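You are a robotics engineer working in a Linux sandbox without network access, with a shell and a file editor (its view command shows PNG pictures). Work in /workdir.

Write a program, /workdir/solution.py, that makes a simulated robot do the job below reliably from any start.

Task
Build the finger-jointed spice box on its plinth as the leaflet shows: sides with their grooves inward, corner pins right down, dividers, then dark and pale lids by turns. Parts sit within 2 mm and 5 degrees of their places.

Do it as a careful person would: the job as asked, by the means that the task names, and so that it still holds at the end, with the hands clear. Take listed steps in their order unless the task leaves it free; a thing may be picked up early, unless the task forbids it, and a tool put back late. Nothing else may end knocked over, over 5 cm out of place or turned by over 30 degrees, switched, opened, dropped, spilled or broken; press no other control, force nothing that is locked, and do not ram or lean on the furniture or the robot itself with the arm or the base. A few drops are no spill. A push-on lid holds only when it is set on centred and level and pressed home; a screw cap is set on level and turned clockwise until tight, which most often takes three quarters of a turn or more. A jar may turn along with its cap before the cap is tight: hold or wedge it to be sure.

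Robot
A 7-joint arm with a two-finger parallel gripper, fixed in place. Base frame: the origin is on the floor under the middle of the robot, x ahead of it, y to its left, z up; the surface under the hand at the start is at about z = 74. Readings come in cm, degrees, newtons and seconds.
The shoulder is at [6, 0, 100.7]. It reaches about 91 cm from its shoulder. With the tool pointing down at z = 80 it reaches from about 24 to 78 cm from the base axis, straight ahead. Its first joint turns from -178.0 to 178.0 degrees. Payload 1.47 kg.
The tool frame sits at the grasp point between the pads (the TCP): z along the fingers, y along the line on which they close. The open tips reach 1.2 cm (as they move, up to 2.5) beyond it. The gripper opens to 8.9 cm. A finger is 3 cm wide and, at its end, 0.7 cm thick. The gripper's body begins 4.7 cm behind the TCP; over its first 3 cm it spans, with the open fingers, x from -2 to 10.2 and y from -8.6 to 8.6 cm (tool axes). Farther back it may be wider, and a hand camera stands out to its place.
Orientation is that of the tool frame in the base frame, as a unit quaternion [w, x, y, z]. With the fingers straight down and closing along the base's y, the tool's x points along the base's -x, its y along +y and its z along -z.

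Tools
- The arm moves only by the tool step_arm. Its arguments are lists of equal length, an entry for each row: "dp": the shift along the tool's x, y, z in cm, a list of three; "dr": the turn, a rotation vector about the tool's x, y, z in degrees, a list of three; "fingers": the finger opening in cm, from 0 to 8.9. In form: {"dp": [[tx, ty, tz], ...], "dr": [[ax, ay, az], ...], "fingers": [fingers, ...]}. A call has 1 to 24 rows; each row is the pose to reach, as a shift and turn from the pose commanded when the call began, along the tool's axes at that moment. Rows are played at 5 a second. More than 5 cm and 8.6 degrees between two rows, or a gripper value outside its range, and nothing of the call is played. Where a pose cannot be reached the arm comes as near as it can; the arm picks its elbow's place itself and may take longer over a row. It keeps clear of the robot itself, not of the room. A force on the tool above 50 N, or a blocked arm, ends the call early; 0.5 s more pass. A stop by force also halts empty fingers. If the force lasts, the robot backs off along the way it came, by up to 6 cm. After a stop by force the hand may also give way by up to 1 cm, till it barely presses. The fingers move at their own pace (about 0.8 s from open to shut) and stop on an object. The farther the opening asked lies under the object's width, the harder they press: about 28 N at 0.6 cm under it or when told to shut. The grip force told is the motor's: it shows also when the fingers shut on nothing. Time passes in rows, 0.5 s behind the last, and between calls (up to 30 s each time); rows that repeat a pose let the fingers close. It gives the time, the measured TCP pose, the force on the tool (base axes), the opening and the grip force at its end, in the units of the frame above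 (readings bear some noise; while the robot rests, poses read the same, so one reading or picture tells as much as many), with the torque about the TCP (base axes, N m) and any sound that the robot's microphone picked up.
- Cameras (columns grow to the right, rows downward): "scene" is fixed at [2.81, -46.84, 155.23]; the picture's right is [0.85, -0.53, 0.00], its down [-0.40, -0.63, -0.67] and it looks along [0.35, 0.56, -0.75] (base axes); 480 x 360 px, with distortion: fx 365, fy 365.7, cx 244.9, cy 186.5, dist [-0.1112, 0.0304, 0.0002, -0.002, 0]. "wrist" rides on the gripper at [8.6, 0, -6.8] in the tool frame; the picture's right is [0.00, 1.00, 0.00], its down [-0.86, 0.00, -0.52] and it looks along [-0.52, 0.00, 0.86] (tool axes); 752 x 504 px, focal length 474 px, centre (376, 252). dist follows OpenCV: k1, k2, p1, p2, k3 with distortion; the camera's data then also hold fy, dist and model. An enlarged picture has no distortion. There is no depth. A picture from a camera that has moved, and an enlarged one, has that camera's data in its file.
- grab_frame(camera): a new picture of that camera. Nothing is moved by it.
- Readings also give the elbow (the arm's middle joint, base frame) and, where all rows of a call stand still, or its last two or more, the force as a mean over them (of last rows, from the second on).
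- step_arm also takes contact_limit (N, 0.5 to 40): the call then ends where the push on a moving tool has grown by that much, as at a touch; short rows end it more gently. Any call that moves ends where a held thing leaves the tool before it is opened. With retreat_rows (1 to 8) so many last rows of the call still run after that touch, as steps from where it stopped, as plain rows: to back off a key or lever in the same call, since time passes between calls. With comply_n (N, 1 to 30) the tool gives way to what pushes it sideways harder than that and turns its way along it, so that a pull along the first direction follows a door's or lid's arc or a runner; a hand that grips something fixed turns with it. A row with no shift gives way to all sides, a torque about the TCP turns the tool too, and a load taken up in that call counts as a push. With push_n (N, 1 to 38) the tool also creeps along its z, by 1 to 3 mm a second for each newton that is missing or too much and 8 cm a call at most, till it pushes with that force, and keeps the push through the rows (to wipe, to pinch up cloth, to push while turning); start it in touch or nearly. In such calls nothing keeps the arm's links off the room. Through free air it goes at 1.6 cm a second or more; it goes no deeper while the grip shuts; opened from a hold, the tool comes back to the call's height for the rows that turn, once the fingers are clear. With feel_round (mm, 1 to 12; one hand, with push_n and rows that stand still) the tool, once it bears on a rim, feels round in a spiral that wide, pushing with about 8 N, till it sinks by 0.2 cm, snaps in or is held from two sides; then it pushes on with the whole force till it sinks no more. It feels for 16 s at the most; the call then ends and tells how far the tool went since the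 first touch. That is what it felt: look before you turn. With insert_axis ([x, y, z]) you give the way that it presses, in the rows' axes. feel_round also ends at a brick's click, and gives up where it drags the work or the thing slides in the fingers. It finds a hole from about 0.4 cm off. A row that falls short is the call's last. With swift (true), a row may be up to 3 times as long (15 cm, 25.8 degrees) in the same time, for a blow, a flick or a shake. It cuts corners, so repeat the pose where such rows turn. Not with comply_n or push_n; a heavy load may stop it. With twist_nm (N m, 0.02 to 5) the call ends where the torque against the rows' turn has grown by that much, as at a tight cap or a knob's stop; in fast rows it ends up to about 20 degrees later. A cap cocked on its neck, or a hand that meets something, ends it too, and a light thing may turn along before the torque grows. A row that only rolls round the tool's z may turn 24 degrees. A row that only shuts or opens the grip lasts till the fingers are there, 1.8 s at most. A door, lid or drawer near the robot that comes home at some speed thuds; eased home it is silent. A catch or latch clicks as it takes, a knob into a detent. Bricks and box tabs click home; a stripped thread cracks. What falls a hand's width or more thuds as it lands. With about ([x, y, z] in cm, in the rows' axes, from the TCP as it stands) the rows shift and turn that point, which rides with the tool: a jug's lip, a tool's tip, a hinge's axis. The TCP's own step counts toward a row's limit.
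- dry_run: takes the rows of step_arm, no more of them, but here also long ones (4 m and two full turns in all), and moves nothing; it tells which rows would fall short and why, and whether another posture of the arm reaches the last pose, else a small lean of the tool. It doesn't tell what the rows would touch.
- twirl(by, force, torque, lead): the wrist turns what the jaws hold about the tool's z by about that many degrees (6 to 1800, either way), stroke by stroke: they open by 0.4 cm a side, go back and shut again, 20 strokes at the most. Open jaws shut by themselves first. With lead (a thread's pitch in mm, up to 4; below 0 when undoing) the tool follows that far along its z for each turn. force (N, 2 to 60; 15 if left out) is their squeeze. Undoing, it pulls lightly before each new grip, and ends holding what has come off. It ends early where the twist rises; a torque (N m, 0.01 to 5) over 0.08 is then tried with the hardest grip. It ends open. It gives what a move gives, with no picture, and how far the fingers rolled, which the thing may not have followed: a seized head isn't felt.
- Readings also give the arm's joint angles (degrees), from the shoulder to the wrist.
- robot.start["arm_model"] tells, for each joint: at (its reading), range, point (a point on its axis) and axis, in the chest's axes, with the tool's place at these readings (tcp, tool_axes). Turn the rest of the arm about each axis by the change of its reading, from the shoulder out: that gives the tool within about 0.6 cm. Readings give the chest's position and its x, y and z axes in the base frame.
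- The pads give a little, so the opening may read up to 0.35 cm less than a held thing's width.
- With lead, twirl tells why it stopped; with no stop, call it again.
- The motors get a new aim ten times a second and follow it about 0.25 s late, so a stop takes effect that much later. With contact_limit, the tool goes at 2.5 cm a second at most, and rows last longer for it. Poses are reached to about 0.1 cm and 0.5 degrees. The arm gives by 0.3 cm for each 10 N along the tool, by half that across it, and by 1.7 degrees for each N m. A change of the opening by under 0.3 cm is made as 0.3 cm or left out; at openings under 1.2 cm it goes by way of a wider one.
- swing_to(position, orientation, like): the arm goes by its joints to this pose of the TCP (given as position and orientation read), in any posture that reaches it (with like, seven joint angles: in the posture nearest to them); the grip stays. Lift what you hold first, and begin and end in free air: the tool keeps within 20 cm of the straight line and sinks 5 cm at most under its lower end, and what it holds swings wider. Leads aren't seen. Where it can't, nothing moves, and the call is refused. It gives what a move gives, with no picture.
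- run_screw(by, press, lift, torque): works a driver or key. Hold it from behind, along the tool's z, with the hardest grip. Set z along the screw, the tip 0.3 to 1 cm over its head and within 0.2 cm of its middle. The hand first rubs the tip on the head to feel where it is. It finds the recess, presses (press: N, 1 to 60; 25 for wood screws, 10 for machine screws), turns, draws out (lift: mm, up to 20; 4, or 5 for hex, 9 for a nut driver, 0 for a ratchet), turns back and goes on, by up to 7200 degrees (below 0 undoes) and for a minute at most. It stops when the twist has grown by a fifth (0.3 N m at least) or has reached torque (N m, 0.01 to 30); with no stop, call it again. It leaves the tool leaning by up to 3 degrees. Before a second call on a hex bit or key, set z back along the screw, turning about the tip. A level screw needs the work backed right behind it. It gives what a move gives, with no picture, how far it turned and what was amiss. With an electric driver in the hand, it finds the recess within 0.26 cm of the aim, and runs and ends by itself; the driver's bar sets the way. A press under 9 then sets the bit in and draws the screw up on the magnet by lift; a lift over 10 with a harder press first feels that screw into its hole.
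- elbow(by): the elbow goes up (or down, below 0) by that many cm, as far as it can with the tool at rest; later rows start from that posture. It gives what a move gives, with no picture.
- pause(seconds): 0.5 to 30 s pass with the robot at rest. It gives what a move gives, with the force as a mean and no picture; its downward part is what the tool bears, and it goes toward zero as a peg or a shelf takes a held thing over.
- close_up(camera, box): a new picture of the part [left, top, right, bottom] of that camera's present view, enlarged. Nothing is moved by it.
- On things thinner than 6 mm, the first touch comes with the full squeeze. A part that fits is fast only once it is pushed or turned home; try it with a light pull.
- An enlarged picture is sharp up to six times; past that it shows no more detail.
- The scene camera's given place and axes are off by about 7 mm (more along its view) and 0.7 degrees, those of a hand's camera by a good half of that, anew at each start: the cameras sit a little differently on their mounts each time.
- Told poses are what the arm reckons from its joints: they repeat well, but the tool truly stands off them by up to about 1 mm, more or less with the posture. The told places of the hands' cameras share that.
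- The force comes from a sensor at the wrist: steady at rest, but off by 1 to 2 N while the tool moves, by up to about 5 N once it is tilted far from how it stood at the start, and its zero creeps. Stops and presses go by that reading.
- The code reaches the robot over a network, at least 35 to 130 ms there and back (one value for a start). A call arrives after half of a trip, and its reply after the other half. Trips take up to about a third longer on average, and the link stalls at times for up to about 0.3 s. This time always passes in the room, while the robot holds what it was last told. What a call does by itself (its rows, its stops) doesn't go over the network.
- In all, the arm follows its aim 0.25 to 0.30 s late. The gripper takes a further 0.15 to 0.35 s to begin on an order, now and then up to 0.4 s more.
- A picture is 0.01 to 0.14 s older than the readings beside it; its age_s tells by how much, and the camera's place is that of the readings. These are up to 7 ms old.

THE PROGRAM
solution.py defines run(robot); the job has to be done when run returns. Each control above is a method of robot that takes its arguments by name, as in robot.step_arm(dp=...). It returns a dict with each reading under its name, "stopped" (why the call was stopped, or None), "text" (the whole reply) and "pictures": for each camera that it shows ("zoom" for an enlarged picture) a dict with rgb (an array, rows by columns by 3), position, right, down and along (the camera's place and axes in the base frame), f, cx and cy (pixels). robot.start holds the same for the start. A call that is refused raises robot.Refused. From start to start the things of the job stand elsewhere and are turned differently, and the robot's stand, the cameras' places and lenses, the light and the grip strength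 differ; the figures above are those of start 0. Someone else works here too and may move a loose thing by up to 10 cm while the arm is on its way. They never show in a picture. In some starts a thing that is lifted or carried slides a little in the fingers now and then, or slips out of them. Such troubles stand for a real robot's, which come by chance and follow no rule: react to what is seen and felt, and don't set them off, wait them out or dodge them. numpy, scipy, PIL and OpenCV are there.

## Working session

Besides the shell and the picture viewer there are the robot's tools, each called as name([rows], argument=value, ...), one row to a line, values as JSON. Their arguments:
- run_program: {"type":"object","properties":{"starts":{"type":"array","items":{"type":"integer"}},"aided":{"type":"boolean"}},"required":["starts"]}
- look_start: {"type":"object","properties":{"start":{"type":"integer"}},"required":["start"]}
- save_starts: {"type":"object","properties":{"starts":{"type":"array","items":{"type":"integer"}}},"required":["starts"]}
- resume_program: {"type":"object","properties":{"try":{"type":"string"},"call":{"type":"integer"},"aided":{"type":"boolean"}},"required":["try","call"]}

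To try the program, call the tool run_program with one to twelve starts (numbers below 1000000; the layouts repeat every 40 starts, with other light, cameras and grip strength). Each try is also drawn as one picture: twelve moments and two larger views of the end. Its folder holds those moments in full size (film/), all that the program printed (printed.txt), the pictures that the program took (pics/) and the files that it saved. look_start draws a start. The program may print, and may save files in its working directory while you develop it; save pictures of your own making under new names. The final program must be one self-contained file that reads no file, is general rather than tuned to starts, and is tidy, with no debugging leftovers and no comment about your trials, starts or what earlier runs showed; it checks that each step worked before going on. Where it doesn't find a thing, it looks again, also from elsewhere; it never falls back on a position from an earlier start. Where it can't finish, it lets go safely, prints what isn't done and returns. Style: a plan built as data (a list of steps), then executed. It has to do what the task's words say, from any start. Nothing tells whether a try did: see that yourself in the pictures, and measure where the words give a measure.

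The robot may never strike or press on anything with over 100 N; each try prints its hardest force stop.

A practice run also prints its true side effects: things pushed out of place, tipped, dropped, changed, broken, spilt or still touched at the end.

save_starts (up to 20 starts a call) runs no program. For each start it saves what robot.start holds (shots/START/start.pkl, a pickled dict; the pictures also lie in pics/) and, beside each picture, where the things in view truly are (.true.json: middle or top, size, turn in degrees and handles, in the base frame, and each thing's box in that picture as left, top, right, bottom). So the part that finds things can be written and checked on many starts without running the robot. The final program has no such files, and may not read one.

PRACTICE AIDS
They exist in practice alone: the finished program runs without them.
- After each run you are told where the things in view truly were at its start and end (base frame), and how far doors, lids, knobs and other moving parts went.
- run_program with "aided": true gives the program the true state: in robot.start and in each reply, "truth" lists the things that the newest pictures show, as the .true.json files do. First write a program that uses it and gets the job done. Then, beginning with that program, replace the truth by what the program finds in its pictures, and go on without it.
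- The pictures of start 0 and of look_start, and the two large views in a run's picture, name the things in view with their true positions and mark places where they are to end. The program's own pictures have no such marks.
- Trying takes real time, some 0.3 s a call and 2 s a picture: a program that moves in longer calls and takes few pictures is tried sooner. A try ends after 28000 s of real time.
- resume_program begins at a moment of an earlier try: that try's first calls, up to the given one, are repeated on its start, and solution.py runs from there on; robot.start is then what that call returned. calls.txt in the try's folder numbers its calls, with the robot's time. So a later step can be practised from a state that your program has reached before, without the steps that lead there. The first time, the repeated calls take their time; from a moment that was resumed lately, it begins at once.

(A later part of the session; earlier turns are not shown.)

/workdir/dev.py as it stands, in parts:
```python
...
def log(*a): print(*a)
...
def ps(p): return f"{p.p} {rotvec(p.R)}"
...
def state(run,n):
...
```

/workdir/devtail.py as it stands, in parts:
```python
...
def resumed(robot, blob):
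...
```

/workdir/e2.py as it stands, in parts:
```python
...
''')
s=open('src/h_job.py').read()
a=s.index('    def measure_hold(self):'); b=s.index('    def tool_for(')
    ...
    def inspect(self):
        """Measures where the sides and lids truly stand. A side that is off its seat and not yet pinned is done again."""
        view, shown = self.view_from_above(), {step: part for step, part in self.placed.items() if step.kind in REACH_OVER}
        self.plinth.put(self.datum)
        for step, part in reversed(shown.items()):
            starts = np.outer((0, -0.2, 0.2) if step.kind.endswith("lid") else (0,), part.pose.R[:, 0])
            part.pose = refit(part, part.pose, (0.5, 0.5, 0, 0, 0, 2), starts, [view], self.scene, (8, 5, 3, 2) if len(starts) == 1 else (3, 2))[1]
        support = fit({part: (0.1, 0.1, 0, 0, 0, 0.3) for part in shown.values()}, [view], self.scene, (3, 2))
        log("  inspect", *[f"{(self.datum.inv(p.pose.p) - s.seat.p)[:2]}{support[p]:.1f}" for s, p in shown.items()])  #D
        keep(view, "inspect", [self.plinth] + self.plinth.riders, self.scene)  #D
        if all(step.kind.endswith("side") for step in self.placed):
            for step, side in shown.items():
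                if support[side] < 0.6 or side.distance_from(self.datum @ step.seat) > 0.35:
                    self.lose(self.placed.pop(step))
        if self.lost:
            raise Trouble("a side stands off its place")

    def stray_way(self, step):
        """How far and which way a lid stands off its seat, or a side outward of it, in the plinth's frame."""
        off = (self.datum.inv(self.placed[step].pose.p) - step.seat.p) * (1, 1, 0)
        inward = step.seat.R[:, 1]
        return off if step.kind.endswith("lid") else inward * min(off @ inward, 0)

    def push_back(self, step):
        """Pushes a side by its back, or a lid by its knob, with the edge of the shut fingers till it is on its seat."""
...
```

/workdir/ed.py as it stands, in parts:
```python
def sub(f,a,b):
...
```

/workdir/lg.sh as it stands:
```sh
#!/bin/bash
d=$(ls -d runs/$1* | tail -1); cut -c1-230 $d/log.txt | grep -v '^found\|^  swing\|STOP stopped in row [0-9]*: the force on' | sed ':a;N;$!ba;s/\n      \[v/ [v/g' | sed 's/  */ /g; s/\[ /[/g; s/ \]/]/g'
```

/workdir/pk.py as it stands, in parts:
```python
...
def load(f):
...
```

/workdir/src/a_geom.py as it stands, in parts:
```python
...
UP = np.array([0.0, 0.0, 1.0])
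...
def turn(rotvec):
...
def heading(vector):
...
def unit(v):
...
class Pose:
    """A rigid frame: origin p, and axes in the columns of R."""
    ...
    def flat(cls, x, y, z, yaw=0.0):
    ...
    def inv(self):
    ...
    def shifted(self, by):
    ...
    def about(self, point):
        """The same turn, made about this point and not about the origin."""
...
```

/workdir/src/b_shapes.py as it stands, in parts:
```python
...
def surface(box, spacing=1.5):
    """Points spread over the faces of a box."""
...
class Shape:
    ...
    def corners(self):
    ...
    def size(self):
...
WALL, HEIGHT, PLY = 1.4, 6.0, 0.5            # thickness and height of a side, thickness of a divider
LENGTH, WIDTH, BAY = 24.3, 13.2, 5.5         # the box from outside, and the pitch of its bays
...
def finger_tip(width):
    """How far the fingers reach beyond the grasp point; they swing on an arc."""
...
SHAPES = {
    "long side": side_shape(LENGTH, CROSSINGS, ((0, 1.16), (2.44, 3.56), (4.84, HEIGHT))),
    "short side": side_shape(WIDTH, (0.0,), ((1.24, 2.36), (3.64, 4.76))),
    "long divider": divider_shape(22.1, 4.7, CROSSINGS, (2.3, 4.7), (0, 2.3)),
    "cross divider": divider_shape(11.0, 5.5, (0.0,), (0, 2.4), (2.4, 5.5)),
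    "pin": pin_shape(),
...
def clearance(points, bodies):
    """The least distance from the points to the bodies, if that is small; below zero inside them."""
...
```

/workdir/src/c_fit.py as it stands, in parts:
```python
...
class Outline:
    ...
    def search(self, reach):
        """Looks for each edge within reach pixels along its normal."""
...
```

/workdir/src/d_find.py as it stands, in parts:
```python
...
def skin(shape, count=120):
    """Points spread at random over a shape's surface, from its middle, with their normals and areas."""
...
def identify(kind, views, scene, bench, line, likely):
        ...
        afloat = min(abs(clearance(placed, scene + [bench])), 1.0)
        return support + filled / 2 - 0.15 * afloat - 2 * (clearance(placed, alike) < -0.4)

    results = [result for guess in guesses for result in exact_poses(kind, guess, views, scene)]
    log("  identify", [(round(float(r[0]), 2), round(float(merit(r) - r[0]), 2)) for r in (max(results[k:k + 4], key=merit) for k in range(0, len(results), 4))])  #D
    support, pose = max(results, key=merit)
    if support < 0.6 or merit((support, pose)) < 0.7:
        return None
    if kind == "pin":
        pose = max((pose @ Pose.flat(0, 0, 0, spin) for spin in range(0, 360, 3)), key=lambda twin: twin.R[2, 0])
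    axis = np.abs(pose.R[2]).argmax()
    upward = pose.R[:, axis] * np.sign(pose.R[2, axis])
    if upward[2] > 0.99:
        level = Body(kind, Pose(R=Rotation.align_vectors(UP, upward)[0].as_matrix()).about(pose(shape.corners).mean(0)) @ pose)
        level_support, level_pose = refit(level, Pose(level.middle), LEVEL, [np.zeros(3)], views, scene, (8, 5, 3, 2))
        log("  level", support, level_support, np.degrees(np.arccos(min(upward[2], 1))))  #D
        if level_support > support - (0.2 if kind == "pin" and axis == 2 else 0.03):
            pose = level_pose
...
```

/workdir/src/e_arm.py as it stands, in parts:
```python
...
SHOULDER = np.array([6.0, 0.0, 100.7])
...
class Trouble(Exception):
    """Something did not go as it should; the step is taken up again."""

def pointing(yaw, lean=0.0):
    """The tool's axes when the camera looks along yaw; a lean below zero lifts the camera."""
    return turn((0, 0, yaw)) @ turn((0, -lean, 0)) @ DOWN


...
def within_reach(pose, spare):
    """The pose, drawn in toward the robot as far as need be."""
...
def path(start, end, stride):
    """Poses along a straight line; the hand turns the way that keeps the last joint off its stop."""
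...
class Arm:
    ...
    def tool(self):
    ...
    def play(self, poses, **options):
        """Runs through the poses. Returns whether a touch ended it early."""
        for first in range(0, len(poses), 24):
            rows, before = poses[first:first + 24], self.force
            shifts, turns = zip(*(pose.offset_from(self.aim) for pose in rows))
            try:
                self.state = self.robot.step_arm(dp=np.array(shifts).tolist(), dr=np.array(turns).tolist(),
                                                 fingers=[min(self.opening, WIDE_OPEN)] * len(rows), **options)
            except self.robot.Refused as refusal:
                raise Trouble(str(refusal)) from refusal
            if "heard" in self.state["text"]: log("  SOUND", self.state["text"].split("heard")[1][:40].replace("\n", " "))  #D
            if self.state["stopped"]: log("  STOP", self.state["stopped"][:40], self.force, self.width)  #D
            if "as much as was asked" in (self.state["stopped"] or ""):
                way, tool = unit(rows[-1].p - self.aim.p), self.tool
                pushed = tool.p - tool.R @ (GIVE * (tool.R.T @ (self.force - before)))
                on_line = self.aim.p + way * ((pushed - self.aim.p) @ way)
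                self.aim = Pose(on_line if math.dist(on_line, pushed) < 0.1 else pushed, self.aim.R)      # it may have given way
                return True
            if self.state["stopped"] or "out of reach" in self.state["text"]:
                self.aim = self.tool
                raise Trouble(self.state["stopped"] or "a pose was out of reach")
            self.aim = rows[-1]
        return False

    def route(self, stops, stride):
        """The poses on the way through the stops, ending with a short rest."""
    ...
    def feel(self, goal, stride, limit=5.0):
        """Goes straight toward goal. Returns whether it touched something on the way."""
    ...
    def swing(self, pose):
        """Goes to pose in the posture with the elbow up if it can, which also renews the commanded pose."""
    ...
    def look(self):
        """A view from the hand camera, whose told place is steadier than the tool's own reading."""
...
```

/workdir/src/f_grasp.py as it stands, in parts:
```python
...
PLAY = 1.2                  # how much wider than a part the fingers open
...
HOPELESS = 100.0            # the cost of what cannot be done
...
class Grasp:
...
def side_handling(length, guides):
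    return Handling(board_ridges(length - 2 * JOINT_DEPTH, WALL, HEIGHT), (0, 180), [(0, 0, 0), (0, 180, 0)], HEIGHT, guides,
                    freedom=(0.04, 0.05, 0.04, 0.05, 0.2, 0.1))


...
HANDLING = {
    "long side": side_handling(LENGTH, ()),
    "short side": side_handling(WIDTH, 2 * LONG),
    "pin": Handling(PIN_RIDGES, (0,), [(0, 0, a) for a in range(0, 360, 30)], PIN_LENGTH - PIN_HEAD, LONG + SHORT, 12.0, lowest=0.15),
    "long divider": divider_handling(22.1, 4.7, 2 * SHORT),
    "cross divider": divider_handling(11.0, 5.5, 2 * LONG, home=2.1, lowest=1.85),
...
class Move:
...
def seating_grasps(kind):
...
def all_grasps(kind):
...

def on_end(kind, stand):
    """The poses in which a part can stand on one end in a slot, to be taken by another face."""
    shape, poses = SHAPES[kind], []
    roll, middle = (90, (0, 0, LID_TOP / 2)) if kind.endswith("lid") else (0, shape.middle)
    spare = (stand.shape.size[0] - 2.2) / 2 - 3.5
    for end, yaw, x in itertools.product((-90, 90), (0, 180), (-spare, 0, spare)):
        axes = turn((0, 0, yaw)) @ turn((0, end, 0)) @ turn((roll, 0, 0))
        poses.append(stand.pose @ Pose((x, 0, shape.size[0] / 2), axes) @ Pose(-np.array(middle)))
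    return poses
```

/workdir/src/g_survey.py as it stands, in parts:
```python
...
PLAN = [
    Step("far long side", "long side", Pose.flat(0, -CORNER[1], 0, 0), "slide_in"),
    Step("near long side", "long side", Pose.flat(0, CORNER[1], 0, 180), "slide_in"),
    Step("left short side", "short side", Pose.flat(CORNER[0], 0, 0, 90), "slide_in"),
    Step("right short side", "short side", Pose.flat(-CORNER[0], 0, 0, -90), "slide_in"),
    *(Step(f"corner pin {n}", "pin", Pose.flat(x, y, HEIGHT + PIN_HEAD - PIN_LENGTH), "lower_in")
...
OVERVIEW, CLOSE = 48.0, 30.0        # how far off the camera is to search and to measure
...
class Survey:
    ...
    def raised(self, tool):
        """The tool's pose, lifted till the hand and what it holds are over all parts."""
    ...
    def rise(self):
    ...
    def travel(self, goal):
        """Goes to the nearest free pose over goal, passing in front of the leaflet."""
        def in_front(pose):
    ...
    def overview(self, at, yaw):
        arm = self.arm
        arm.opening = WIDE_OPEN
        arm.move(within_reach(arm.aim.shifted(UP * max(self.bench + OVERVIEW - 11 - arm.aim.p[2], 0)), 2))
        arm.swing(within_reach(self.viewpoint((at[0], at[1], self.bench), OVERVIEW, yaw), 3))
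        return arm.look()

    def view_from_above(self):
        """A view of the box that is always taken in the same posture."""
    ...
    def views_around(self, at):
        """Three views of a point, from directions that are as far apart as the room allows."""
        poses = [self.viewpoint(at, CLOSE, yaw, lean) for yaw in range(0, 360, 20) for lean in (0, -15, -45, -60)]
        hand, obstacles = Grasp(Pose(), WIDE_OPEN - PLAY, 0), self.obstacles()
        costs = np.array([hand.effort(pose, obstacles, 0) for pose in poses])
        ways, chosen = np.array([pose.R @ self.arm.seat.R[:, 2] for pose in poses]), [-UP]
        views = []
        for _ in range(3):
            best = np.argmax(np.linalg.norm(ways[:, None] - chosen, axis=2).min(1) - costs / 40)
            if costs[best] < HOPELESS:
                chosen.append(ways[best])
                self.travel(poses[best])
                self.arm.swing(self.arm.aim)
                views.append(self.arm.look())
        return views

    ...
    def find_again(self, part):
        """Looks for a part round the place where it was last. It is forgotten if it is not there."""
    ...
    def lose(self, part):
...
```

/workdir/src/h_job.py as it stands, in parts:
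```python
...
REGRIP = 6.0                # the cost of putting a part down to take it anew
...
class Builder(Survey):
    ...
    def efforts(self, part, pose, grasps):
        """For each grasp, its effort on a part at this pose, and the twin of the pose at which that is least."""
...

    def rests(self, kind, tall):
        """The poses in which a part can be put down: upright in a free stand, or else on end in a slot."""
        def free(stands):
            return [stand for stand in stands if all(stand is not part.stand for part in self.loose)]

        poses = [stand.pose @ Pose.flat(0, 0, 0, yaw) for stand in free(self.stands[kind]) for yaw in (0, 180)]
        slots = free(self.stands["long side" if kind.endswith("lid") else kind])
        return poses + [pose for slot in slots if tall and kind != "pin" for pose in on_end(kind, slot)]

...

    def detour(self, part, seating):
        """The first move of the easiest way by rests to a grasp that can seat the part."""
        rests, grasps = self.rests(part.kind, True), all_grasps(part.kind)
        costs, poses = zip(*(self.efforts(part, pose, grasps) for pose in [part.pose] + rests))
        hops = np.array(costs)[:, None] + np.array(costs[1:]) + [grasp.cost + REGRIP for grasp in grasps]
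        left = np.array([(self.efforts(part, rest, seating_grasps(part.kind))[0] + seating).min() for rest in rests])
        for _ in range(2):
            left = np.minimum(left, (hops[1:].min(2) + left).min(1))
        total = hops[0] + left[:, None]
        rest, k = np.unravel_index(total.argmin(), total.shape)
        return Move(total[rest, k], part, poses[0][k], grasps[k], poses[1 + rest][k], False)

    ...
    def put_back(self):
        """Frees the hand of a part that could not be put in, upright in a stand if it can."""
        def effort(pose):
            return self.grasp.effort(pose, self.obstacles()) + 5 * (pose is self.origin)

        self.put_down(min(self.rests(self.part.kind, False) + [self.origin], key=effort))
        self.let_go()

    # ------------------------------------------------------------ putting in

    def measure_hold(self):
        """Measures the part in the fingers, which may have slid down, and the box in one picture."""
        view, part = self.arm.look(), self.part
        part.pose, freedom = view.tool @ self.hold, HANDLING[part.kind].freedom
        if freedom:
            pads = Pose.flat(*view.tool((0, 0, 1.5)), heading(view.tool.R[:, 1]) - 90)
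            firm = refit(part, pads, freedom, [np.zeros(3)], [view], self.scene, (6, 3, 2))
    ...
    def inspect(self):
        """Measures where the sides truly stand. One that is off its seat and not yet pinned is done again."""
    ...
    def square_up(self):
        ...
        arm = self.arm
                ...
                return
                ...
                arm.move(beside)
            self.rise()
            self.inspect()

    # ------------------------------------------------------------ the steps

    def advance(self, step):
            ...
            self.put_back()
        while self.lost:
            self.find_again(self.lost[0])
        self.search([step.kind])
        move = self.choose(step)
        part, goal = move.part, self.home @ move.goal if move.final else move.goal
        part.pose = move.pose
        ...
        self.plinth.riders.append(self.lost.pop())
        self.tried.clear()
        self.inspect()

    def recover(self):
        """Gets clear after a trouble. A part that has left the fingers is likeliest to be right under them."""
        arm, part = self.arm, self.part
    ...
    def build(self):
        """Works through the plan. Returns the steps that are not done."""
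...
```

```bash
cd /workdir && for d in runs/0*; do if [ -f $d/log.txt ] && ! grep -q INJECT $d/log.txt; then n=$(grep -c '^==' $d/log.txt); x=$(grep -n 'DROPPED' $d/log.txt | head -3 | cut -c1-90 | tr '\n' ';'); echo "$d steps=$n $x"; fi; done | awk '{print}' | grep -v "steps=0" | cut -c1-220
```

```text
runs/009_start0 steps=1 
runs/010_start0 steps=3 
runs/011_start0 steps=3 
runs/012_start1 steps=9 
runs/013_start1 steps=5 
runs/014_start1 steps=10 
runs/015_start0 steps=16 370:DROPPED pale lid [48.55 -5.81 90.63] in box frame [-26.16  -6.75  14.51];
runs/015_start1 steps=9 
runs/015_start2 steps=11 47:DROPPED long side [ 6.29 72.26 91.23] in box frame [31.41 -3.76 15.12];280:DROPPED cross divider [34.83 33.67 92.15] in box frame [-16.07   3.25  16.04];
runs/015_start3 steps=9 240:DROPPED long divider [54.21 47.36 90.  ] in box frame [ 31.99 -12.33  13.82];
runs/016_start4 steps=17 121:DROPPED short side [31.25 49.64 89.89] in box frame [29.28 15.62 13.74];
runs/016_start5 steps=16 
runs/016_start7 steps=3 
runs/017_start1 steps=17 37:DROPPED cross divider [33.57  1.38 91.09] in box frame [-18.94  13.24  14.96];82:DROPPED pin [36.69 -9.56 95.15] in box frame [-29.88  10.11  19.02];189:DROPPED long divider [52.47 44.71 90.55
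runs/017_start6 steps=13 37:DROPPED cross divider [38.29 -5.42 91.18] in box frame [-15.68   3.49  15.  ];82:DROPPED pin [ 27.04 -27.11  95.16] in box frame [-37.36  14.74  18.98];106:DROPPED long divider [50.48 39.11 90
runs/019_start44 steps=17 
runs/019_start45 steps=16 
runs/019_start46 steps=16 
runs/019_start47 steps=16 
runs/023_start48 steps=22 
runs/023_start49 steps=23 
runs/023_start50 steps=22 
runs/023_start51 steps=22 
runs/023_start52 steps=22 
runs/023_start53 steps=22 
runs/023_start54 steps=22 
runs/023_start55 steps=17 
runs/024_start56 steps=20 
runs/024_start57 steps=23 68:DROPPED long side [ 9.73 67.3  91.91] in box frame [30.42 -2.69 15.8 ];
runs/024_start58 steps=18 
runs/024_start59 steps=16 
```

```bash
cd /workdir && python3 - <<'E'
from PIL import Image
ims=[Image.open(f'shots/{s}/pics/000_scene.png').convert('RGB') for s in (0,3,7,16,21,22)]
M=Image.new('RGB',(480*3,720))
for k,i in enumerate(ims): M.paste(i,((k%3)*480,(k//3)*360))
M.save('pics/a.png')
E
python3 - <<'E'
import json,numpy as np,sys
sys.path.insert(0,'/workdir')
import os; os.chdir('/workdir')
t=json.load(open('shots/0/pics/000_scene.true.json')); t=t if isinstance(t,list) else t['things']
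for x in t: print(x['name'],x['centre'],x.get('size'),x.get('yaw'))
E
```

```text
long finger-jointed side [38.8, 53.4, 77.4] [24.3, 1.4, 6.0] 95.0
short finger-jointed side [27.4, 52.3, 77.4] [13.2, 1.4, 6.0] 95.0
long finger-jointed side [44.4, 53.9, 77.4] [24.3, 1.4, 6.0] 95.0
short finger-jointed side [33.1, 52.8, 77.4] [13.2, 1.4, 6.0] 95.0
long divider [49.9, 54.4, 76.7] [22.1, 0.5, 4.7] -85.0
cross divider [24.6, -4.6, 77.1] [11.0, 0.5, 5.5] -93.0
cross divider [29.4, -4.9, 77.1] [11.0, 0.5, 5.5] -93.0
cross divider [34.2, -5.1, 77.1] [11.0, 0.5, 5.5] -93.0
brass corner pin [27.9, -15.4, 78.8] [1.1, 1.1, 8.5] -89.0
brass corner pin [32.7, -15.3, 78.8] [1.1, 1.1, 8.5] -89.0
brass corner pin [27.9, -20.2, 78.8] [1.1, 1.1, 8.5] -89.0
brass corner pin [32.7, -20.1, 78.8] [1.1, 1.1, 8.5] -89.0
walnut bay lid [62.2, -2.6, 75.6] [10.8, 5.4, 3.3] -92.0
pine bay lid [48.6, -5.8, 75.6] [10.8, 5.4, 3.3] -65.0
walnut bay lid [49.3, -21.8, 75.6] [10.8, 5.4, 3.3] -91.0
pine bay lid [72.3, -14.5, 75.6] [10.8, 5.4, 3.3] -82.0
```

View /workdir/pics/a.png

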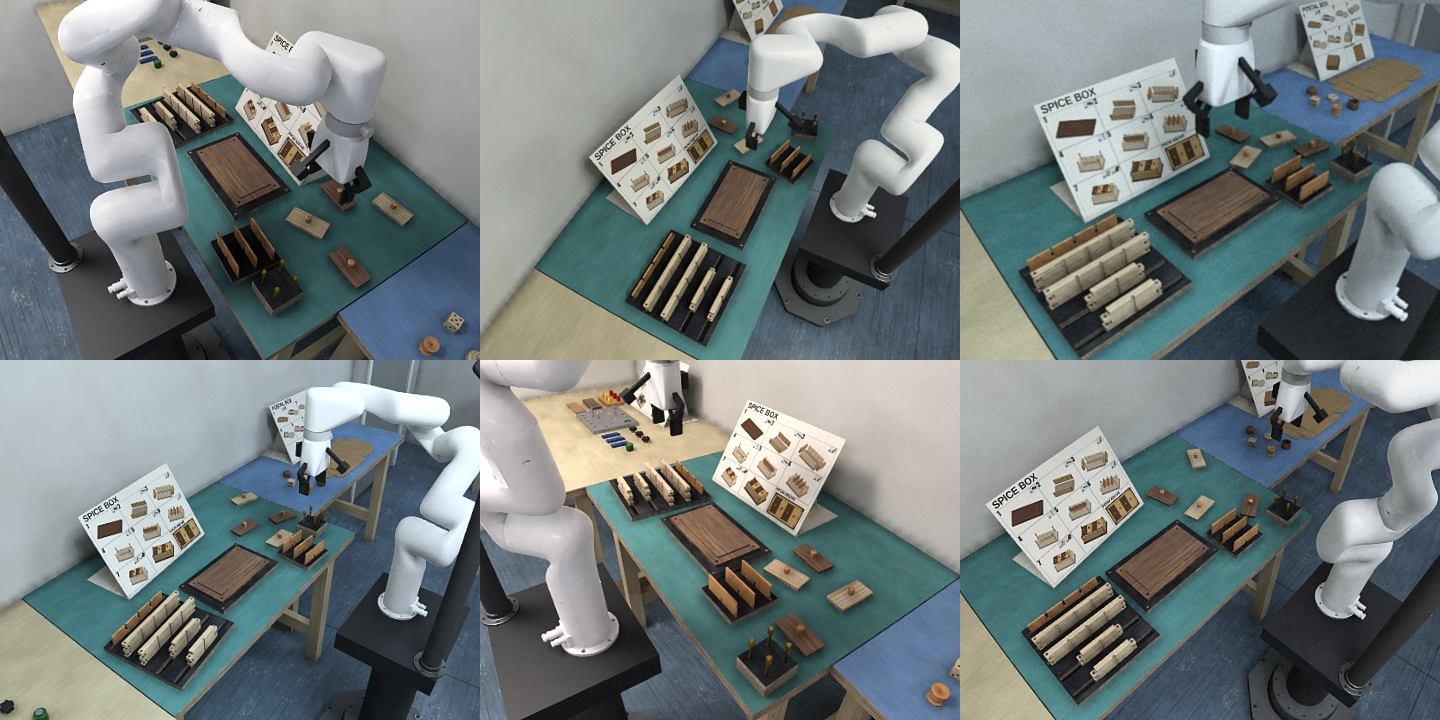

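```bash
cd /workdir && ./lg.sh 025_start62 | grep -v '^ box\|^ hold\|^ sight\|^ gripped' | cut -c1-200 | head -60; grep -n swing runs/025_start62/log.txt | tail -12 | cut -c1-160; echo; ./lg.sh 025_start60 | grep '^==\|INJECT\|TROUBLE\|choice\|put down\|found again' | cut -c1-170 | head -70
```

```text
calibrated [51.81 25.33 76.18] [-0. 0. 90.1] [0.06 -0.33 -0.33] [0.2 -0.1 0.] 0.95 [v001] [v002] [v003] [v004]
== far long side 71.0
 (state 0)
choice 1.7 True [48.29 55.54 74.32] [-0. -0. 89.] grasp [-0.21 0. 6.45] [179.3 -0. 15.7] 1.4 goal [0. -5.9 0.] [0. -0. 0.]
INJECT long side lift 3
TROUBLE injected drop
DROPPED long side [48.28 55.41 91.88] in box frame [30.09 3.48 15.7]
== far long side 90.7
 (state 1)
 examine long side [48.29 55.75 73.88] [v008]
 identify [(0.64, 0.1), (0.86, 0.15), (0.91, 0.16), (0.91, 0.15), (0.86, 0.14)]
 level 0.908 0.892 1.42
 truth [([48.4, 55.7, 77.4], 89.0, 0), ([54.0, 55.4, 77.4], 89.0, 0)]
choice 1.7 True [48.32 55.76 74.38] [-0. 0. 89.] grasp [-0.21 0. 6.45] [179.3 -0. 15.7] 1.4 goal [0. -5.9 0.] [0. -0. 0.]
 lined up [0. 0. 0.] [0. 0. 0.]
 ledge True 0.054 [0. 0. -0.5] aim-tool [0. -0.02 -0.02]
 slid False [0.4 -0.1 -0.3] [-0. -0.05 0.13]
 inspect [-0.1 -0.07]1.0 [v015]
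== near long side 184.2
 (state 2)
choice 3.8 True [54.08 55.45 74.3] [0. -0. 89.1] grasp [-0.42 0. 6.58] [177.3 -0. 31.3] 1.4 goal [-0. 5.9 -0.] [-0. -0. 180.]
INJECT long side lift 2
TROUBLE injected drop
DROPPED long side [54.01 55.06 91.93] in box frame [29.73 -2.25 15.75]
== near long side 202.8
 (state 3)
TROUBLE a pose was out of reach
== near long side 228.1
 (state 4)
TROUBLE a pose was out of reach
== near long side 231.1
 (state 5)
TROUBLE a pose was out of reach
== near long side 233.9
 (state 6)
TROUBLE a pose was out of reach
== near long side 237.0
 (state 7)
TROUBLE a pose was out of reach
== near long side 240.1
 (state 8)
TROUBLE a pose was out of reach
== near long side 242.9
 (state 9)
TROUBLE a pose was out of reach
== near long side 245.8
 (state 10)
TROUBLE a pose was out of reach
== near long side 248.7
 (state 11)
TROUBLE a pose was out of reach
== near long side 251.5
 (state 12)
TROUBLE a pose was out of reach
== near long side 254.4
 (state 13)
TROUBLE a pose was out of reach
26:  swing [16.0, -59.3, -0.2, 147.4, -9.6, 62.1, 18.2] None [-0.    0.   -0.05]
33:  swing [47.1, 35.8, 1.7, 83.4, 7.0, 53.3, -44.6] None [-0.06 -0.   -0.01]
45:  swing [37.0, 13.6, 18.4, 88.2, -6.7, 48.1, 4.2] None [-0.03  0.01  0.05]
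46:  swing [55.5, 42.0, 3.7, 57.4, -2.5, 80.9, -121.5] None [0.   0.03 0.07]
47:  swing [48.6, 40.0, -0.4, 60.7, 0.4, 79.3, 128.4] None [-0.02  0.06  0.06]
48:  swing [51.8, 40.2, 1.1, 63.2, 1.4, 61.8, -7.8] None [ 0.03 -0.02  0.03]
55:  swing [47.2, 36.3, 1.9, 82.6, 6.5, 53.7, -43.8] None [-0.06  0.01 -0.04]
75:  swing [26.9, -12.9, 9.6, 139.3, -31.8, 31.6, 61.0] None [ 0.03 -0.01  0.03]
81:  swing [40.2, 38.8, 2.9, 80.9, 17.4, 47.8, -57.0] None [ 0.03 -0.01 -0.04]
93:  swing [49.0, 20.8, 0.2, 77.5, -0.1, 50.7, 0.1] None [-0.03  0.01 -0.01]
94:  swing [72.0, 22.0, -16.6, 133.4, 19.8, -34.1, -2.7] None [0.02 0.03 0.02]
95:  swing [-3.2, 40.7, 37.2, 91.8, 48.8, 48.1, -108.8] None [-0.01 -0.03  0.03]

== far long side 68.2
choice 0.5 True [39.5 47.46 74.33] [0. 0. 91.3] grasp [-0. -0. 6.22] [180. -0. 0.] 1.4 goal [0. -5.9 0.] [-0. 0. -0.]
== near long side 118.4
choice 0.8 True [45.22 47.59 74.33] [0. 0. 91.4] grasp [-0. -0. 6.22] [180. -0. 0.] 1.4 goal [0. 5.9 0.] [0. 0. 180.]
== left short side 170.4
choice 4.5 True [28.13 47.18 74.36] [-0. -0. 91.3] grasp [-0. -0. 6.22] [180. -0. 0.] 1.4 goal [11.45 0. 0.] [0. 0. 90.]
== right short side 223.4
choice 0.2 True [33.81 47.32 74.33] [-0. -0. 91.4] grasp [-0. -0. 6.22] [180. -0. 0.] 1.4 goal [-11.45 0. 0.] [-0. 0. -90.]
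INJECT short side lift 3
TROUBLE injected drop
== right short side 244.0
choice 30.9 False [28.21 47.74 76.46] [-70.4 67.5 -67.5] grasp [1.82 -1.99 3.] [41.8 -100.8 -100.8] 6.0 goal [28.04 50.21 80.97] [70.4 -68.6 70.1]
 put down 0 0.005 [0.4 0.2 0.5] 6.0
== right short side 332.9
choice 14.5 False [28.27 44.26 80.94] [-70.6 68.5 70.6] grasp [-0.61 -0. -0.62] [46.6 0. 173.9] 1.4 goal [28.11 47.21 80.36] [128.7 -125.8 -0.2]
 put down 0 0.055 [-0.2 0. 0.8] 1.4
== right short side 422.1
choice 0.2 True [28.15 47.2 74.34] [-0. -0. 91.5] grasp [-0. -0. 6.22] [180. -0. 0.] 1.4 goal [-11.45 0. 0.] [-0. 0. -90.]
== corner pin 1 506.8
choice 0.1 True [38.52 -23.6 74.52] [0. 0. 150.] grasp [-0. 0. 9.82] [0. 180. 0.] 1.1 goal [11.45 5.9 -0.9] [-0. 0. 120.]
== corner pin 2 558.9
choice 0.1 True [39.29 -28.32 74.52] [0. 0. 150.] grasp [-0. 0. 9.82] [0. 180. 0.] 1.1 goal [11.45 -5.9 -0.9] [-0. 0. 120.]
INJECT pin lift 2
TROUBLE injected drop
== corner pin 2 580.5
choice 0.1 True [39.24 -28.31 74.56] [0. 0. 125.4] grasp [-0. 0. 9.82] [0. 180. 0.] 1.1 goal [11.45 -5.9 -0.9] [-0. 0. 120.]
== corner pin 3 665.8
choice 0.1 True [33.76 -24.36 74.53] [0. 0. 150.] grasp [-0. 0. 9.82] [0. 180. 0.] 1.1 goal [-11.45 5.9 -0.9] [0. 0. 90.]
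== corner pin 4 716.5
choice 0.1 True [34.55 -29.1 74.52] [0. 0. 120.] grasp [-0. 0. 9.82] [0. 180. 0.] 1.1 goal [-11.45 -5.9 -0.9] [0. 0. 90.]
INJECT pin lift 3
TROUBLE injected drop
== corner pin 4 737.1
choice 0.1 True [34.5 -29.16 74.53] [-3.4 1.9 121.4] grasp [-0. 0. 9.82] [0. 180. 0.] 1.1 goal [-11.45 -5.9 -0.9] [0. 0. 90.]
== long divider 820.8
choice 1.6 True [50.72 47.72 74.31] [0. -0. -88.7] grasp [0. 0. 4.88] [0. 180. 0.] 0.5 goal [0. -0. 0.5] [0. 0. 180.]
== cross divider 1 878.3
choice 0.4 True [27.25 -11.47 74.32] [-0. -0. 95.8] grasp [0. 0. 5.68] [0. 180. 0.] 0.5 goal [0. -0. 0.5] [0. 0. 90.]
== cross divider 2 933.4
choice 0.5 True [32.03 -10.99 74.31] [-0. -0. 95.8] grasp [0. 0. 5.68] [0. 180. 0.] 0.5 goal [5.5 -0. 0.5] [0. 0. 90.]
== cross divider 3 988.6
choice 0.4 True [36.81 -10.49 74.31] [0. 0. 95.8] grasp [0. 0. 5.68] [0. 180. 0.] 0.5 goal [-5.5 0. 0.5] [0. 0. 90.]
== dark lid on bay 1 1045.2
choice 0.1 True [46.57 -26.01 73.81] [0. -0. 87.] grasp [0. -0. 4.23] [68.9 -166.3 -0.] 1.58 goal [8.25 -0. 5.4] [0. 0. 90.]
== pale lid on bay 2 1094.9
choice 0.3 True [46.23 -7.17 73.87] [-0. 0. -96.7] grasp [0. -0. 4.23] [173.9 46.6 0.] 1.58 goal [2.75 0. 5.4] [-0. 0. -90.]
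== dark lid on bay 3 1144.6
choice 0.2 True [54.83 -11.21 73.87] [-0. 0. -81.5] grasp [0. -0. 4.23] [173.9 46.6 0.] 1.58 goal [-2.75 0. 5.4] [-0. 0. -90.]
TROUBLE the dark lid has been moved
== dark lid on bay 3 1159.0
choice 0.2 True [46.54 -11.98 73.93] [-0. -0. 104.5] grasp [0. -0. 4.23] [68.9 -166.3 -0.] 1.58 goal [-2.75 0. 5.4] [0. 0. 90.]
== pale lid on bay 4 1242.4
choice 0.5 True [67.01 -19.17 73.83] [0. -0. 143.3] grasp [0. -0. 4.23] [23.5 178.5 0.] 1.58 goal [-8.25 -0. 5.4] [0. 0. 90.]
INJECT pale lid carry 0
TROUBLE injected drop
== pale lid on bay 4 1266.4
choice 4.3 True [62.57 -14.06 73.98] [0. -0. 138.2] grasp [-0.33 0.33 4.58] [157.2 -65.1 27.7] 1.58 goal [-8.25 -0. 5.4] [-0. 0. -90.]
```

```bash
cd /workdir && ls runs/025_start62 | head -40; tail -42 runs/025_start62/calls.txt | cut -c1-260 | head -22
```

```text
calls.txt
film
film.png
log.txt
pics
printed.txt
solution.py
state_00.pk
state_01.pk
state_02.pk
state_03.pk
state_04.pk
state_05.pk
state_06.pk
state_07.pk
state_08.pk
state_09.pk
state_10.pk
state_11.pk
state_12.pk
state_13.pk
v001_search.pk
v002_search.pk
v003_search.pk
v004_search.pk
v005_sight.pk
v006_sight.pk
v007_gripped.pk
v008_examine.pk
v009_sight.pk
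v010_sight.pk
v011_gripped.pk
v012_hold.pk
v013_hold.pk
v014_hold.pk
v015_inspect.pk
v016_sight.pk
v017_sight.pk
v018_gripped.pk
111 193.5 s step_arm
112 195.7 s step_arm
113 196.9 s step_arm
114 197.0 s grab_frame
115 198.0 s step_arm
116 199.4 s step_arm
117 200.8 s step_arm
118 202.8 s pause
119 204.8 s step_arm
120 206.5 s swing_to
121 207.7 s step_arm
122 207.8 s grab_frame
123 210.4 s step_arm
124 212.2 s swing_to
125 213.4 s step_arm
126 213.5 s grab_frame
127 217.2 s step_arm
128 219.8 s swing_to
129 220.9 s step_arm
130 221.1 s grab_frame
131 226.0 s step_arm
132 228.1 s pause
```

```bash
cd /workdir && cp solution.py solution_final_backup.py && cat > solution.py <<'E'
import numpy as np
from scipy.spatial.transform import Rotation
def run(robot):
    s = robot.start
    print(s["text"][:900])
    w,x,y,z = s["orientation"]; R = Rotation.from_quat((x,y,z,w)).as_matrix()
    print(R.round(2))
    up = R.T @ np.array([0,0,1.0])
    r = robot.dry_run(dp=[(up*k).tolist() for k in (2,4,8,12)], dr=[[0,0,0]]*4, fingers=[8.9]*4)
    print(r["text"][:900])
E
cat build.py resumetail.py ed.py
```

```text
import glob,sys,re,base64,zlib
src=''.join(open(f).read() for f in sorted(glob.glob('/workdir/src/[a-z]_*.py')))
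if 'final' in sys.argv:
    src=''.join(l for l in src.splitlines(True) if not l.rstrip().endswith('#D'))
else:
    src+=open('/workdir/devtail.py').read()
    if 'resume' in sys.argv:   # build.py resume RUN N
        d=sorted(glob.glob(f'/workdir/runs/{sys.argv[2]}*'))[-1]; n=int(sys.argv[3])
        blob=base64.b64encode(zlib.compress(open(f'{d}/state_{n:02d}.pk','rb').read())).decode()
        src+=f"\nBLOB={blob!r}\n"+open('/workdir/resumetail.py').read()
        t=[float(l.split()[-1]) for l in open(d+'/log.txt') if l.startswith('==')]
        calls=[l.split() for l in open(d+'/calls.txt') if l[0].isdigit()]
        print(d, 'call', [c for c in calls if float(c[1])<=t[n]+.04][-2:])
    for a in sys.argv:
        if a.endswith('.py') and a!=sys.argv[0]: src+=open(a).read()
open('/workdir/solution.py','w').write(src)
compile(src,'s','exec'); print(len(src.splitlines()),'lines')

def run(robot):
    builder = resumed(robot, BLOB)
    print("undone", [s.name for s in builder.build()])
    builder.view_from_above()
def sub(f,a,b):
    f='/workdir/src/'+[x for x in __import__('os').listdir('/workdir/src') if x.startswith(f+'_')][0] if len(f)==1 else f
    s=open(f).read(); assert s.count(a)==1,(f,a,s.count(a)); open(f,'w').write(s.replace(a,b))
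```

resume_program(try="025_start62", call=131)

```text
start 62: the program ran to its end; ended at 226 s after 1 calls; force stops 0; side effects: none; picture: runs/026_start62/film.png
truly, at the start (base frame, cm): long finger-jointed side middle [48.3, 55.5, 77.4], turned 89.0 degrees; short finger-jointed side middle [36.9, 55.7, 77.4], turned 89.0 degrees; long finger-jointed side middle [54.0, 55.4, 77.4], turned 89.0 degrees; short finger-jointed side middle [42.6, 55.6, 77.4], turned 89.0 degrees; long divider middle [59.5, 55.3, 76.7], turned -91.0 degrees; cross divider middle [38.4, 2.3, 77.1], turned -93.0 degrees; cross divider middle [43.2, 2.1, 77.1], turned -93.0 degrees; cross divider middle [48.0, 1.9, 77.1], turned -93.0 degrees; walnut bay lid middle [73.4, 5.7, 75.6], turned -169.0 degrees; pine bay lid middle [59.8, 0.9, 75.6], turned -80.0 degrees; walnut bay lid middle [48.1, -12.2, 75.6], turned -61.0 degrees; pine bay lid middle [79.7, -17.9, 75.6], turned -32.0 degrees; walnut plinth middle [51.8, 25.3, 75.8], turned -90.0 degrees; small slotted board middle [43.2, 2.1, 74.9], turned -93.0 degrees
truly, at the end (base frame, cm): long finger-jointed side middle [57.7, 25.2, 79.3], turned 90.0 degrees; short finger-jointed side middle [36.9, 55.7, 77.4], turned 89.0 degrees; long finger-jointed side middle [56.3, 55.2, 76.5], turned 89.0 degrees; short finger-jointed side middle [42.6, 55.6, 77.4], turned 89.0 degrees; long divider middle [59.5, 55.3, 76.8], turned -91.0 degrees; cross divider middle [38.4, 2.3, 77.1], turned -93.0 degrees; cross divider middle [43.2, 2.1, 77.1], turned -93.0 degrees; cross divider middle [48.0, 1.9, 77.1], turned -93.0 degrees; walnut bay lid middle [73.4, 5.7, 75.6], turned -169.0 degrees;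 pine bay lid middle [59.8, 0.9, 75.6], turned -80.0 degrees; walnut bay lid middle [48.1, -12.2, 75.6], turned -61.0 degrees; pine bay lid middle [79.7, -17.9, 75.6], turned -32.0 degrees; slotted board middle [48.1, 55.5, 74.9], turned -91.0 degrees; walnut plinth middle [51.8, 25.3, 75.8], turned -90.0 degrees; leaflet middle [81.4, 34.9, 87.3], turned -80.0 degrees; green tool setter middle [54.8, 95.3, 75.6], turned -90.0 degrees
t: 226.0
position: [45.49, 56.1, 92.82]
orientation: [-0.02, 0.867, 0.036, 0.496]
contact_force: [0.8, 0.3, -0.2]
wrist_torque: [-0.08, 0.03, -0.02]
width: 8.88
grip_force: 0.0
joint angles: [67.0, 69.8, 24.4, 38.1, 94.1, -72.1, -83.2]
elbow: [15.39, 27.71, 106.41]
out of reach, approached as far as the arm can: row 15 (row 15: the arm is stretched; short by 0.3 cm and 2.0 degrees)
joints allow a turn about the tool's z of: [270.0, -90.0]
chest position: [-0.01, -0.0, 100.71]
chest axes: [[1.0, 0.0001, 0.0], [-0.0001, 1.0, 0.0], [0.0, 0.0, 1.0]]
[[ 0.51  0.08  0.86]
 [ 0.04 -1.    0.07]
 [ 0.86  0.   -0.51]]
would fall short: row 3, 4 (row 3: the arm is stretched; short by 4.0 cm and 0.0 degrees; another posture of the arm reaches the last pose)
```

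```bash
cd /workdir && cp -r src src_v2 && python3 - <<'E'
from ed import sub
# out of reach
sub('e','''def pointing(yaw''','''class OutOfReach(Trouble):
    """The arm has run out of reach in the posture that it is in."""


def pointing(yaw''')
sub('e','''raise Trouble(self.state["stopped"] or "a pose was out of reach")''','''raise Trouble(self.state["stopped"]) if self.state["stopped"] else OutOfReach("a pose was out of reach")''')
sub('g','''        self.rise()
        end = self.raised(goal)
        self.arm.play([self.raised(pose) for pose in self.arm.route([*in_front(self.arm.aim), *in_front(end), end], 4.2)])
''','''        def go():
            self.rise()
            end = self.raised(goal)
            self.arm.play([self.raised(pose) for pose in self.arm.route([*in_front(self.arm.aim), *in_front(end), end], 4.2)])

        try:
            go()
        except OutOfReach:
            self.unwind()
            go()

    def unwind(self):
        """Draws the hand up and in, and swings the arm back into its usual posture."""
        arm = self.arm
        log("  UNWIND", arm.state["joint angles"])  #D
        with suppress(OutOfReach):
            arm.move(arm.aim.shifted(8 * (UP + unit(SHOULDER - arm.aim.p))))
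        upright = Pose(arm.aim.p, pointing(heading(SHOULDER - arm.aim.p)))
        arm.swing(within_reach(self.raised(upright).shifted(6 * UP), 3))
''')
sub('g','''        arm.move(within_reach(arm.aim.shifted(UP * max(self.bench + OVERVIEW - 11 - arm.aim.p[2], 0)), 2))
''','''        with suppress(OutOfReach):
            arm.move(within_reach(arm.aim.shifted(UP * max(self.bench + OVERVIEW - 11 - arm.aim.p[2], 0)), 2))
''')
sub('g','''                self.travel(poses[best])
                self.arm.swing(self.arm.aim)
                views.append(self.arm.look())
''','''                with suppress(OutOfReach):
                    self.travel(poses[best])
                    self.arm.swing(self.arm.aim)
                views.append(self.arm.look())
''')
# way up
sub('f','''(0, 180), [(0, 0, 0), (0, 180, 0)], HEIGHT, guides,''','''(0, 180), [(0, 0, 0)], HEIGHT, guides,''')
sub('d','''    if kind == "pin":
        pose = max(''','''    if kind.endswith("side") and likely and pose.R[:, 0] @ likely.R[:, 0] < 0:      # it looks the same upside down
        pose = pose @ Pose(R=turn((0, 180, 0))).about(shape.middle)
    if kind == "pin":
        pose = max(''')
# rests
sub('f','''def on_end(kind, stand):''','''def laid_flat(kind, stand):
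    """The poses in which a board can lie on a rack, to be taken from another direction."""
    shape = SHAPES[kind]
    middle = UP * (stand.shape.corners[:, 2].max() + shape.size[1] / 2)
    return [stand.pose @ Pose(middle, turn((0, 0, yaw)) @ turn((roll, 0, 0))) @ Pose(-shape.middle)
            for yaw in range(0, 360, 45) for roll in (90, -90)]


def on_end(kind, stand):''')
s=open('src/h_job.py').read()
a=s.index('    def rests(self'); b=s.index('    def detour(self')
s=s[:a]+'''    def free_stands(self, kind):
        return [stand for stand in self.stands[kind] if all(stand is not part.stand for part in self.loose)]

    def upright_rests(self, kind):
        return [stand.pose @ Pose.flat(0, 0, 0, yaw) for stand in self.free_stands(kind) for yaw in (0, 180)]

    def rests(self, part):
        """The poses in which a part can be put down: upright in a stand, on end in a slot, or flat on the rack."""
        kind, racks = part.kind, self.free_stands("long side")
        poses = self.upright_rests(kind)
        if kind.endswith("lid"):
            poses += [pose for rack in racks for pose in on_end(kind, rack)]
        elif kind != "pin":
            poses += [pose for slot in self.free_stands(kind) for pose in on_end(kind, slot)]
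            poses += [pose for rack in racks for pose in laid_flat(kind, rack) if self.room_for(part, pose) > 0]
        return poses

    def room_for(self, part, pose):
        """How far a part at that pose would be from the other things, once it is just off the ground."""
        return clearance(pose(surface(part.shape.corners[[0, -1]])) + 0.3 * UP, self.obstacles(part))

    def choose(self, step):
        """The next move for a step. A part that has strayed comes first, if it can be taken."""
        parts = [part for part in self.loose if part.kind == step.kind]
        if not parts:
            raise Trouble(f"no {step.kind} is to be seen")
        best = min((self.easiest(part, step) for part in parts),
                   key=lambda move: (move.cost >= HOPELESS, bool(move.part.stand), move.cost))
        log("choice", round(best.cost, 1), best.final, ps(best.pose), "grasp", ps(best.grasp.pose), best.grasp.width, "goal", ps(best.goal))  #D
        return best

    def easiest(self, part, step):
        """The easiest move of this part: to its seat, or to a rest on the way there."""
        grasps, lift = seating_grasps(step.kind), max(HANDLING[step.kind].lowest, 0) * UP
        seating, seats = self.efforts(part, (self.home @ step.seat).shifted(lift), grasps)
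        seating += [grasp.cost for grasp in grasps]
        costs, poses = self.efforts(part, part.pose, grasps)
        k = np.argmin(costs + seating)
        direct = Move(costs[k] + seating[k], part, poses[k], grasps[k], self.home.inv @ seats[k].shifted(-lift), True)
        if part.stand or direct.cost < 2 * REGRIP:
            return direct
        return min(direct, self.detour(part, seating), key=lambda move: move.cost)

'''+s[b:]
s=s.replace('self.rests(part.kind, True)','self.rests(part)').replace('self.rests(self.part.kind, False)','self.upright_rests(self.part.kind)')
s=s.replace('''    # ------------------------------------------------------------ putting in
''','''    def drag(self, part):
        """Drags a part that cannot be taken as it lies, with the shut fingers on top of it, to where it has room."""
        arm, obstacles, now = self.arm, self.obstacles(part), self.room_for(part, part.pose)

        def awkwardness(shift):
            nearer_edge = self.home.inv(part.middle + shift)[1] > max(self.home.inv(part.middle)[1], WIDTH)
            if nearer_edge or min(self.room_for(part, part.pose.shifted(shift * s)) for s in (0.5, 1)) < min(now, 0) - 0.05:
                return 2 * HOPELESS
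            return self.efforts(part, part.pose.shifted(shift), all_grasps(part.kind))[0].min() + np.linalg.norm(shift)

        shift = min((turn((0, 0, way)) @ (far, 0, 0) for far in (2, 5) for way in self.home.yaw + np.arange(0, 360, 45)), key=awkwardness)
        points = part.pose(skin(part.shape, 400)[0] + part.shape.middle)
        top = points[np.linalg.norm((points - part.middle)[:, :2], axis=1) < 1.5, 2].max(initial=part.middle[2])
        tips = Grasp(Pose(-finger_tip(0) * UP), -PLAY, 0)
        spots = [Pose((*part.middle[:2], top), pointing(yaw, lean)) for yaw in range(0, 360, 15) for lean in (0, -20)]
        spot = min(spots, key=lambda pose: max(tips.effort(pose, obstacles), tips.effort(pose.shifted(shift), obstacles)))
        log("  drag", shift, awkwardness(shift), ps(spot), tips.effort(spot, obstacles))  #D
        self.lose(part)
        if part.stand or tips.effort(spot, obstacles) >= HOPELESS:
            raise Trouble(f"the {part.kind} cannot be taken as it lies")
        tool, arm.opening = spot @ tips.pose, 0.0
        self.travel(tool)
        arm.swing(arm.aim)
        arm.move(tool.shifted(2.5 * UP))
        if arm.feel(tool.shifted(-1.0 * UP), 0.15, 2.5):
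            arm.play(arm.route([arm.aim.shifted(shift)], 0.3), push_n=5.0)
            log("  dragged", arm.tool.p - tool.p, arm.force)  #D
            arm.aim = arm.tool
        part.pose = part.pose.shifted(shift)
        self.rise()

    # ------------------------------------------------------------ putting in
''')
s=s.replace('''        while self.lost:
            self.find_again(self.lost[0])
        self.search([step.kind])
        move = self.choose(step)
''','''        if self.lost:
            while self.lost:
                self.find_again(self.lost[0])
            self.inspect()
        self.search([step.kind])
        move = self.choose(step)
        if move.cost >= HOPELESS:
            self.drag(move.part)
            return
''')
s=s.replace('''        self.tried.clear()
        self.inspect()
''','''        self.tried.clear()
        for stray in [other for other in self.loose if not other.stand]:        # it may have leant on this one
            self.lose(stray)
        self.inspect()
''')
open('src/h_job.py','w').write(s)
E
cat > t31.py <<'E'
from dev import *
import time,dev
dev.log=lambda *a:None
def find_state(run,name):
    d=sorted(glob.glob(f'runs/{run}*'))[-1]; L=[l for l in open(d+'/log.txt') if l.startswith('==')]
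    return next((k for k,l in enumerate(L) if name in l),None)
k=int(sys.argv[1]); st=PLAN[k]
for d in sorted(glob.glob('runs/02[45]_*'))+sorted(glob.glob('runs/019_*')):
    run=d[5:]; n=find_state(run,st.name)
    if n is None: continue
    b=state(run,n); part=b.choose(st).part; stand=part.stand; part.stand=None; up=part.pose
    if stand is None: continue
    out=[]
    for roll in (90,-90):
        # toppled about its foot
        part.pose=up@Pose((0,0,1.4+part.shape.size[1]/2),turn((roll,0,0)))@Pose((0,0,-1.5))
        t=time.time(); room=b.room_for(part,part.pose)
        m=b.easiest(part,st); out.append(f"{m.cost:.0f} room {room:.1f} ({time.time()-t:.0f}s)")
    print(run,round(np.linalg.norm(stand.pose.p[:2]-(6,0))),out,flush=True)
E
export OMP_NUM_THREADS=1; (python3 t31.py 8 > o8.txt 2>&1 &) ; python3 t31.py 1 > o1.txt 2>&1; sleep 20; cat o8.txt o1.txt
```

```text
024_start56 79 ['102 room 0.3 (13s)', '39 room 0.2 (13s)']
024_start57 72 ['44 room 0.3 (22s)', '33 room 0.1 (20s)']
024_start58 68 ['45 room 0.3 (22s)', '33 room 0.2 (23s)']
024_start59 60 ['43 room 0.3 (24s)', '35 room 0.2 (23s)']
025_start60 65 ['40 room 0.3 (22s)', '33 room 0.2 (21s)']
024_start56 75 ['100 room 0.3 (8s)', '32 room 0.1 (8s)']
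024_start57 68 ['100 room 0.3 (8s)', '32 room 0.1 (10s)']
024_start58 64 ['100 room 0.3 (10s)', '36 room 0.2 (12s)']
024_start59 57 ['100 room 0.3 (11s)', '31 room 0.3 (12s)']
025_start60 62 ['100 room 0.3 (9s)', '36 room 0.2 (8s)']
025_start61 65 ['100 room 0.3 (9s)', '36 room 0.3 (8s)']
025_start62 73 ['100 room 0.3 (7s)', '36 room 0.1 (6s)']
025_start96 75 ['100 room 0.3 (6s)', '32 room 0.2 (6s)']
019_start44 67 ['100 room 0.3 (8s)', '33 room 0.3 (8s)']
019_start45 74 ['100 room 0.3 (7s)', '36 room 0.3 (6s)']
019_start46 60 ['100 room 0.3 (8s)', '34 room 0.3 (9s)']
019_start47 59 ['100 room 0.3 (9s)', '32 room 0.3 (9s)']
```

```bash
cd /workdir && python3 - <<'E'
from ed import sub
sub('h','for lean in (0, -20)]','for lean in (0, -20, -35)]')
s=open('build.py').read()
a=s.index("    if 'resume'"); b=s.index("    for a in sys.argv")
s=s[:a]+'''    if 'resume' in sys.argv:   # build.py resume RUN N [RUN N ...]
        args=[a for a in sys.argv[2:] if not a.endswith('.py')]; blobs={}
        for run,n in zip(args[::2],map(int,args[1::2])):
            d=sorted(glob.glob(f'/workdir/runs/{run}*'))[-1]
            t=[float(l.split()[-1]) for l in open(d+'/log.txt') if l.startswith('==')]
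            blobs[t[n]]=base64.b64encode(zlib.compress(open(f'{d}/state_{n:02d}.pk','rb').read())).decode()
            calls=[l.split() for l in open(d+'/calls.txt') if l[0].isdigit()]
            print(d, 'call', [c for c in calls if float(c[1])<=t[n]+.04][-2:])
        src+=f"\\nBLOBS={blobs!r}\\n"+open('/workdir/resumetail.py').read()
'''+s[b:]
open('build.py','w').write(s)
open('resumetail.py','w').write('''
def run(robot):
    builder = resumed(robot, BLOBS[min(BLOBS, key=lambda t: abs(t - robot.start["t"]))])
    if MORE:
        first = next(k for k, s in enumerate(PLAN) if s not in builder.placed); del PLAN[first + MORE:]
        kinds = Counter(s.kind for s in PLAN)
    print("undone", [s.name for s in builder.build()])
    builder.view_from_above()
MORE = 0
''')
open('one.py','w').write("\nMORE = 1\n")
open('two.py','w').write("\nMORE = 2\n")
E
for r in 025_start61 025_start96; do ./lg.sh $r | grep '^==\|state\|INJECT\|TROUBLE' | paste -sd' ' | sed 's/==/\n/g' | cut -c1-150 | head -16; done
```

```text
 far long side 76.1  (state 0) 
 near long side 124.7  (state 1) 
 left short side 174.7  (state 2) INJECT short side lift 3 TROUBLE injected drop 
 left short side 194.8  (state 3) TROUBLE the short side cannot be taken as it lies 
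 left short side 244.1  (state 4) TROUBLE the short side cannot be taken as it lies 
 left short side 257.0  (state 5) TROUBLE the short side cannot be taken as it lies 
 left short side 270.1  (state 6) TROUBLE the short side cannot be taken as it lies 
 left short side 284.1  (state 7) TROUBLE the short side cannot be taken as it lies 
 left short side 296.8  (state 8) TROUBLE the short side cannot be taken as it lies 
 left short side 309.0  (state 9) TROUBLE the short side cannot be taken as it lies 
 left short side 322.7  (state 10) TROUBLE the short side cannot be taken as it lies 
 left short side 335.9  (state 11) TROUBLE the short side cannot be taken as it lies 
 left short side 349.2  (state 12) TROUBLE the short side cannot be taken as it lies 
 left short side 361.9  (state 13) TROUBLE the short side cannot be taken as it lies

 far long side 65.9  (state 0) 
 near long side 112.5  (state 1) INJECT long side carry 18 TROUBLE injected drop 
 near long side 136.2  (state 2) 
 left short side 218.7  (state 3) TROUBLE stopped in row 6: the held thing left the tool; the commanded pose is now the measured one 
 left short side 237.1  (state 4) 
 right short side 328.1  (state 5) 
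 corner pin 1 372.2  (state 6) 
 corner pin 2 420.6  (state 7) 
 corner pin 3 470.1  (state 8) 
 corner pin 4 516.6  (state 9) 
 long divider 563.3  (state 10) INJECT long divider carry 8 TROUBLE injected drop 
 long divider 586.1  (state 11) TROUBLE the long divider cannot be taken as it lies 
 long divider 640.4  (state 12) TROUBLE the long divider cannot be taken as it lies 
 long divider 646.4  (state 13) TROUBLE the long divider cannot be taken as it lies 
 long divider 652.4  (state 14) TROUBLE the long divider cannot be taken as it lies 
```

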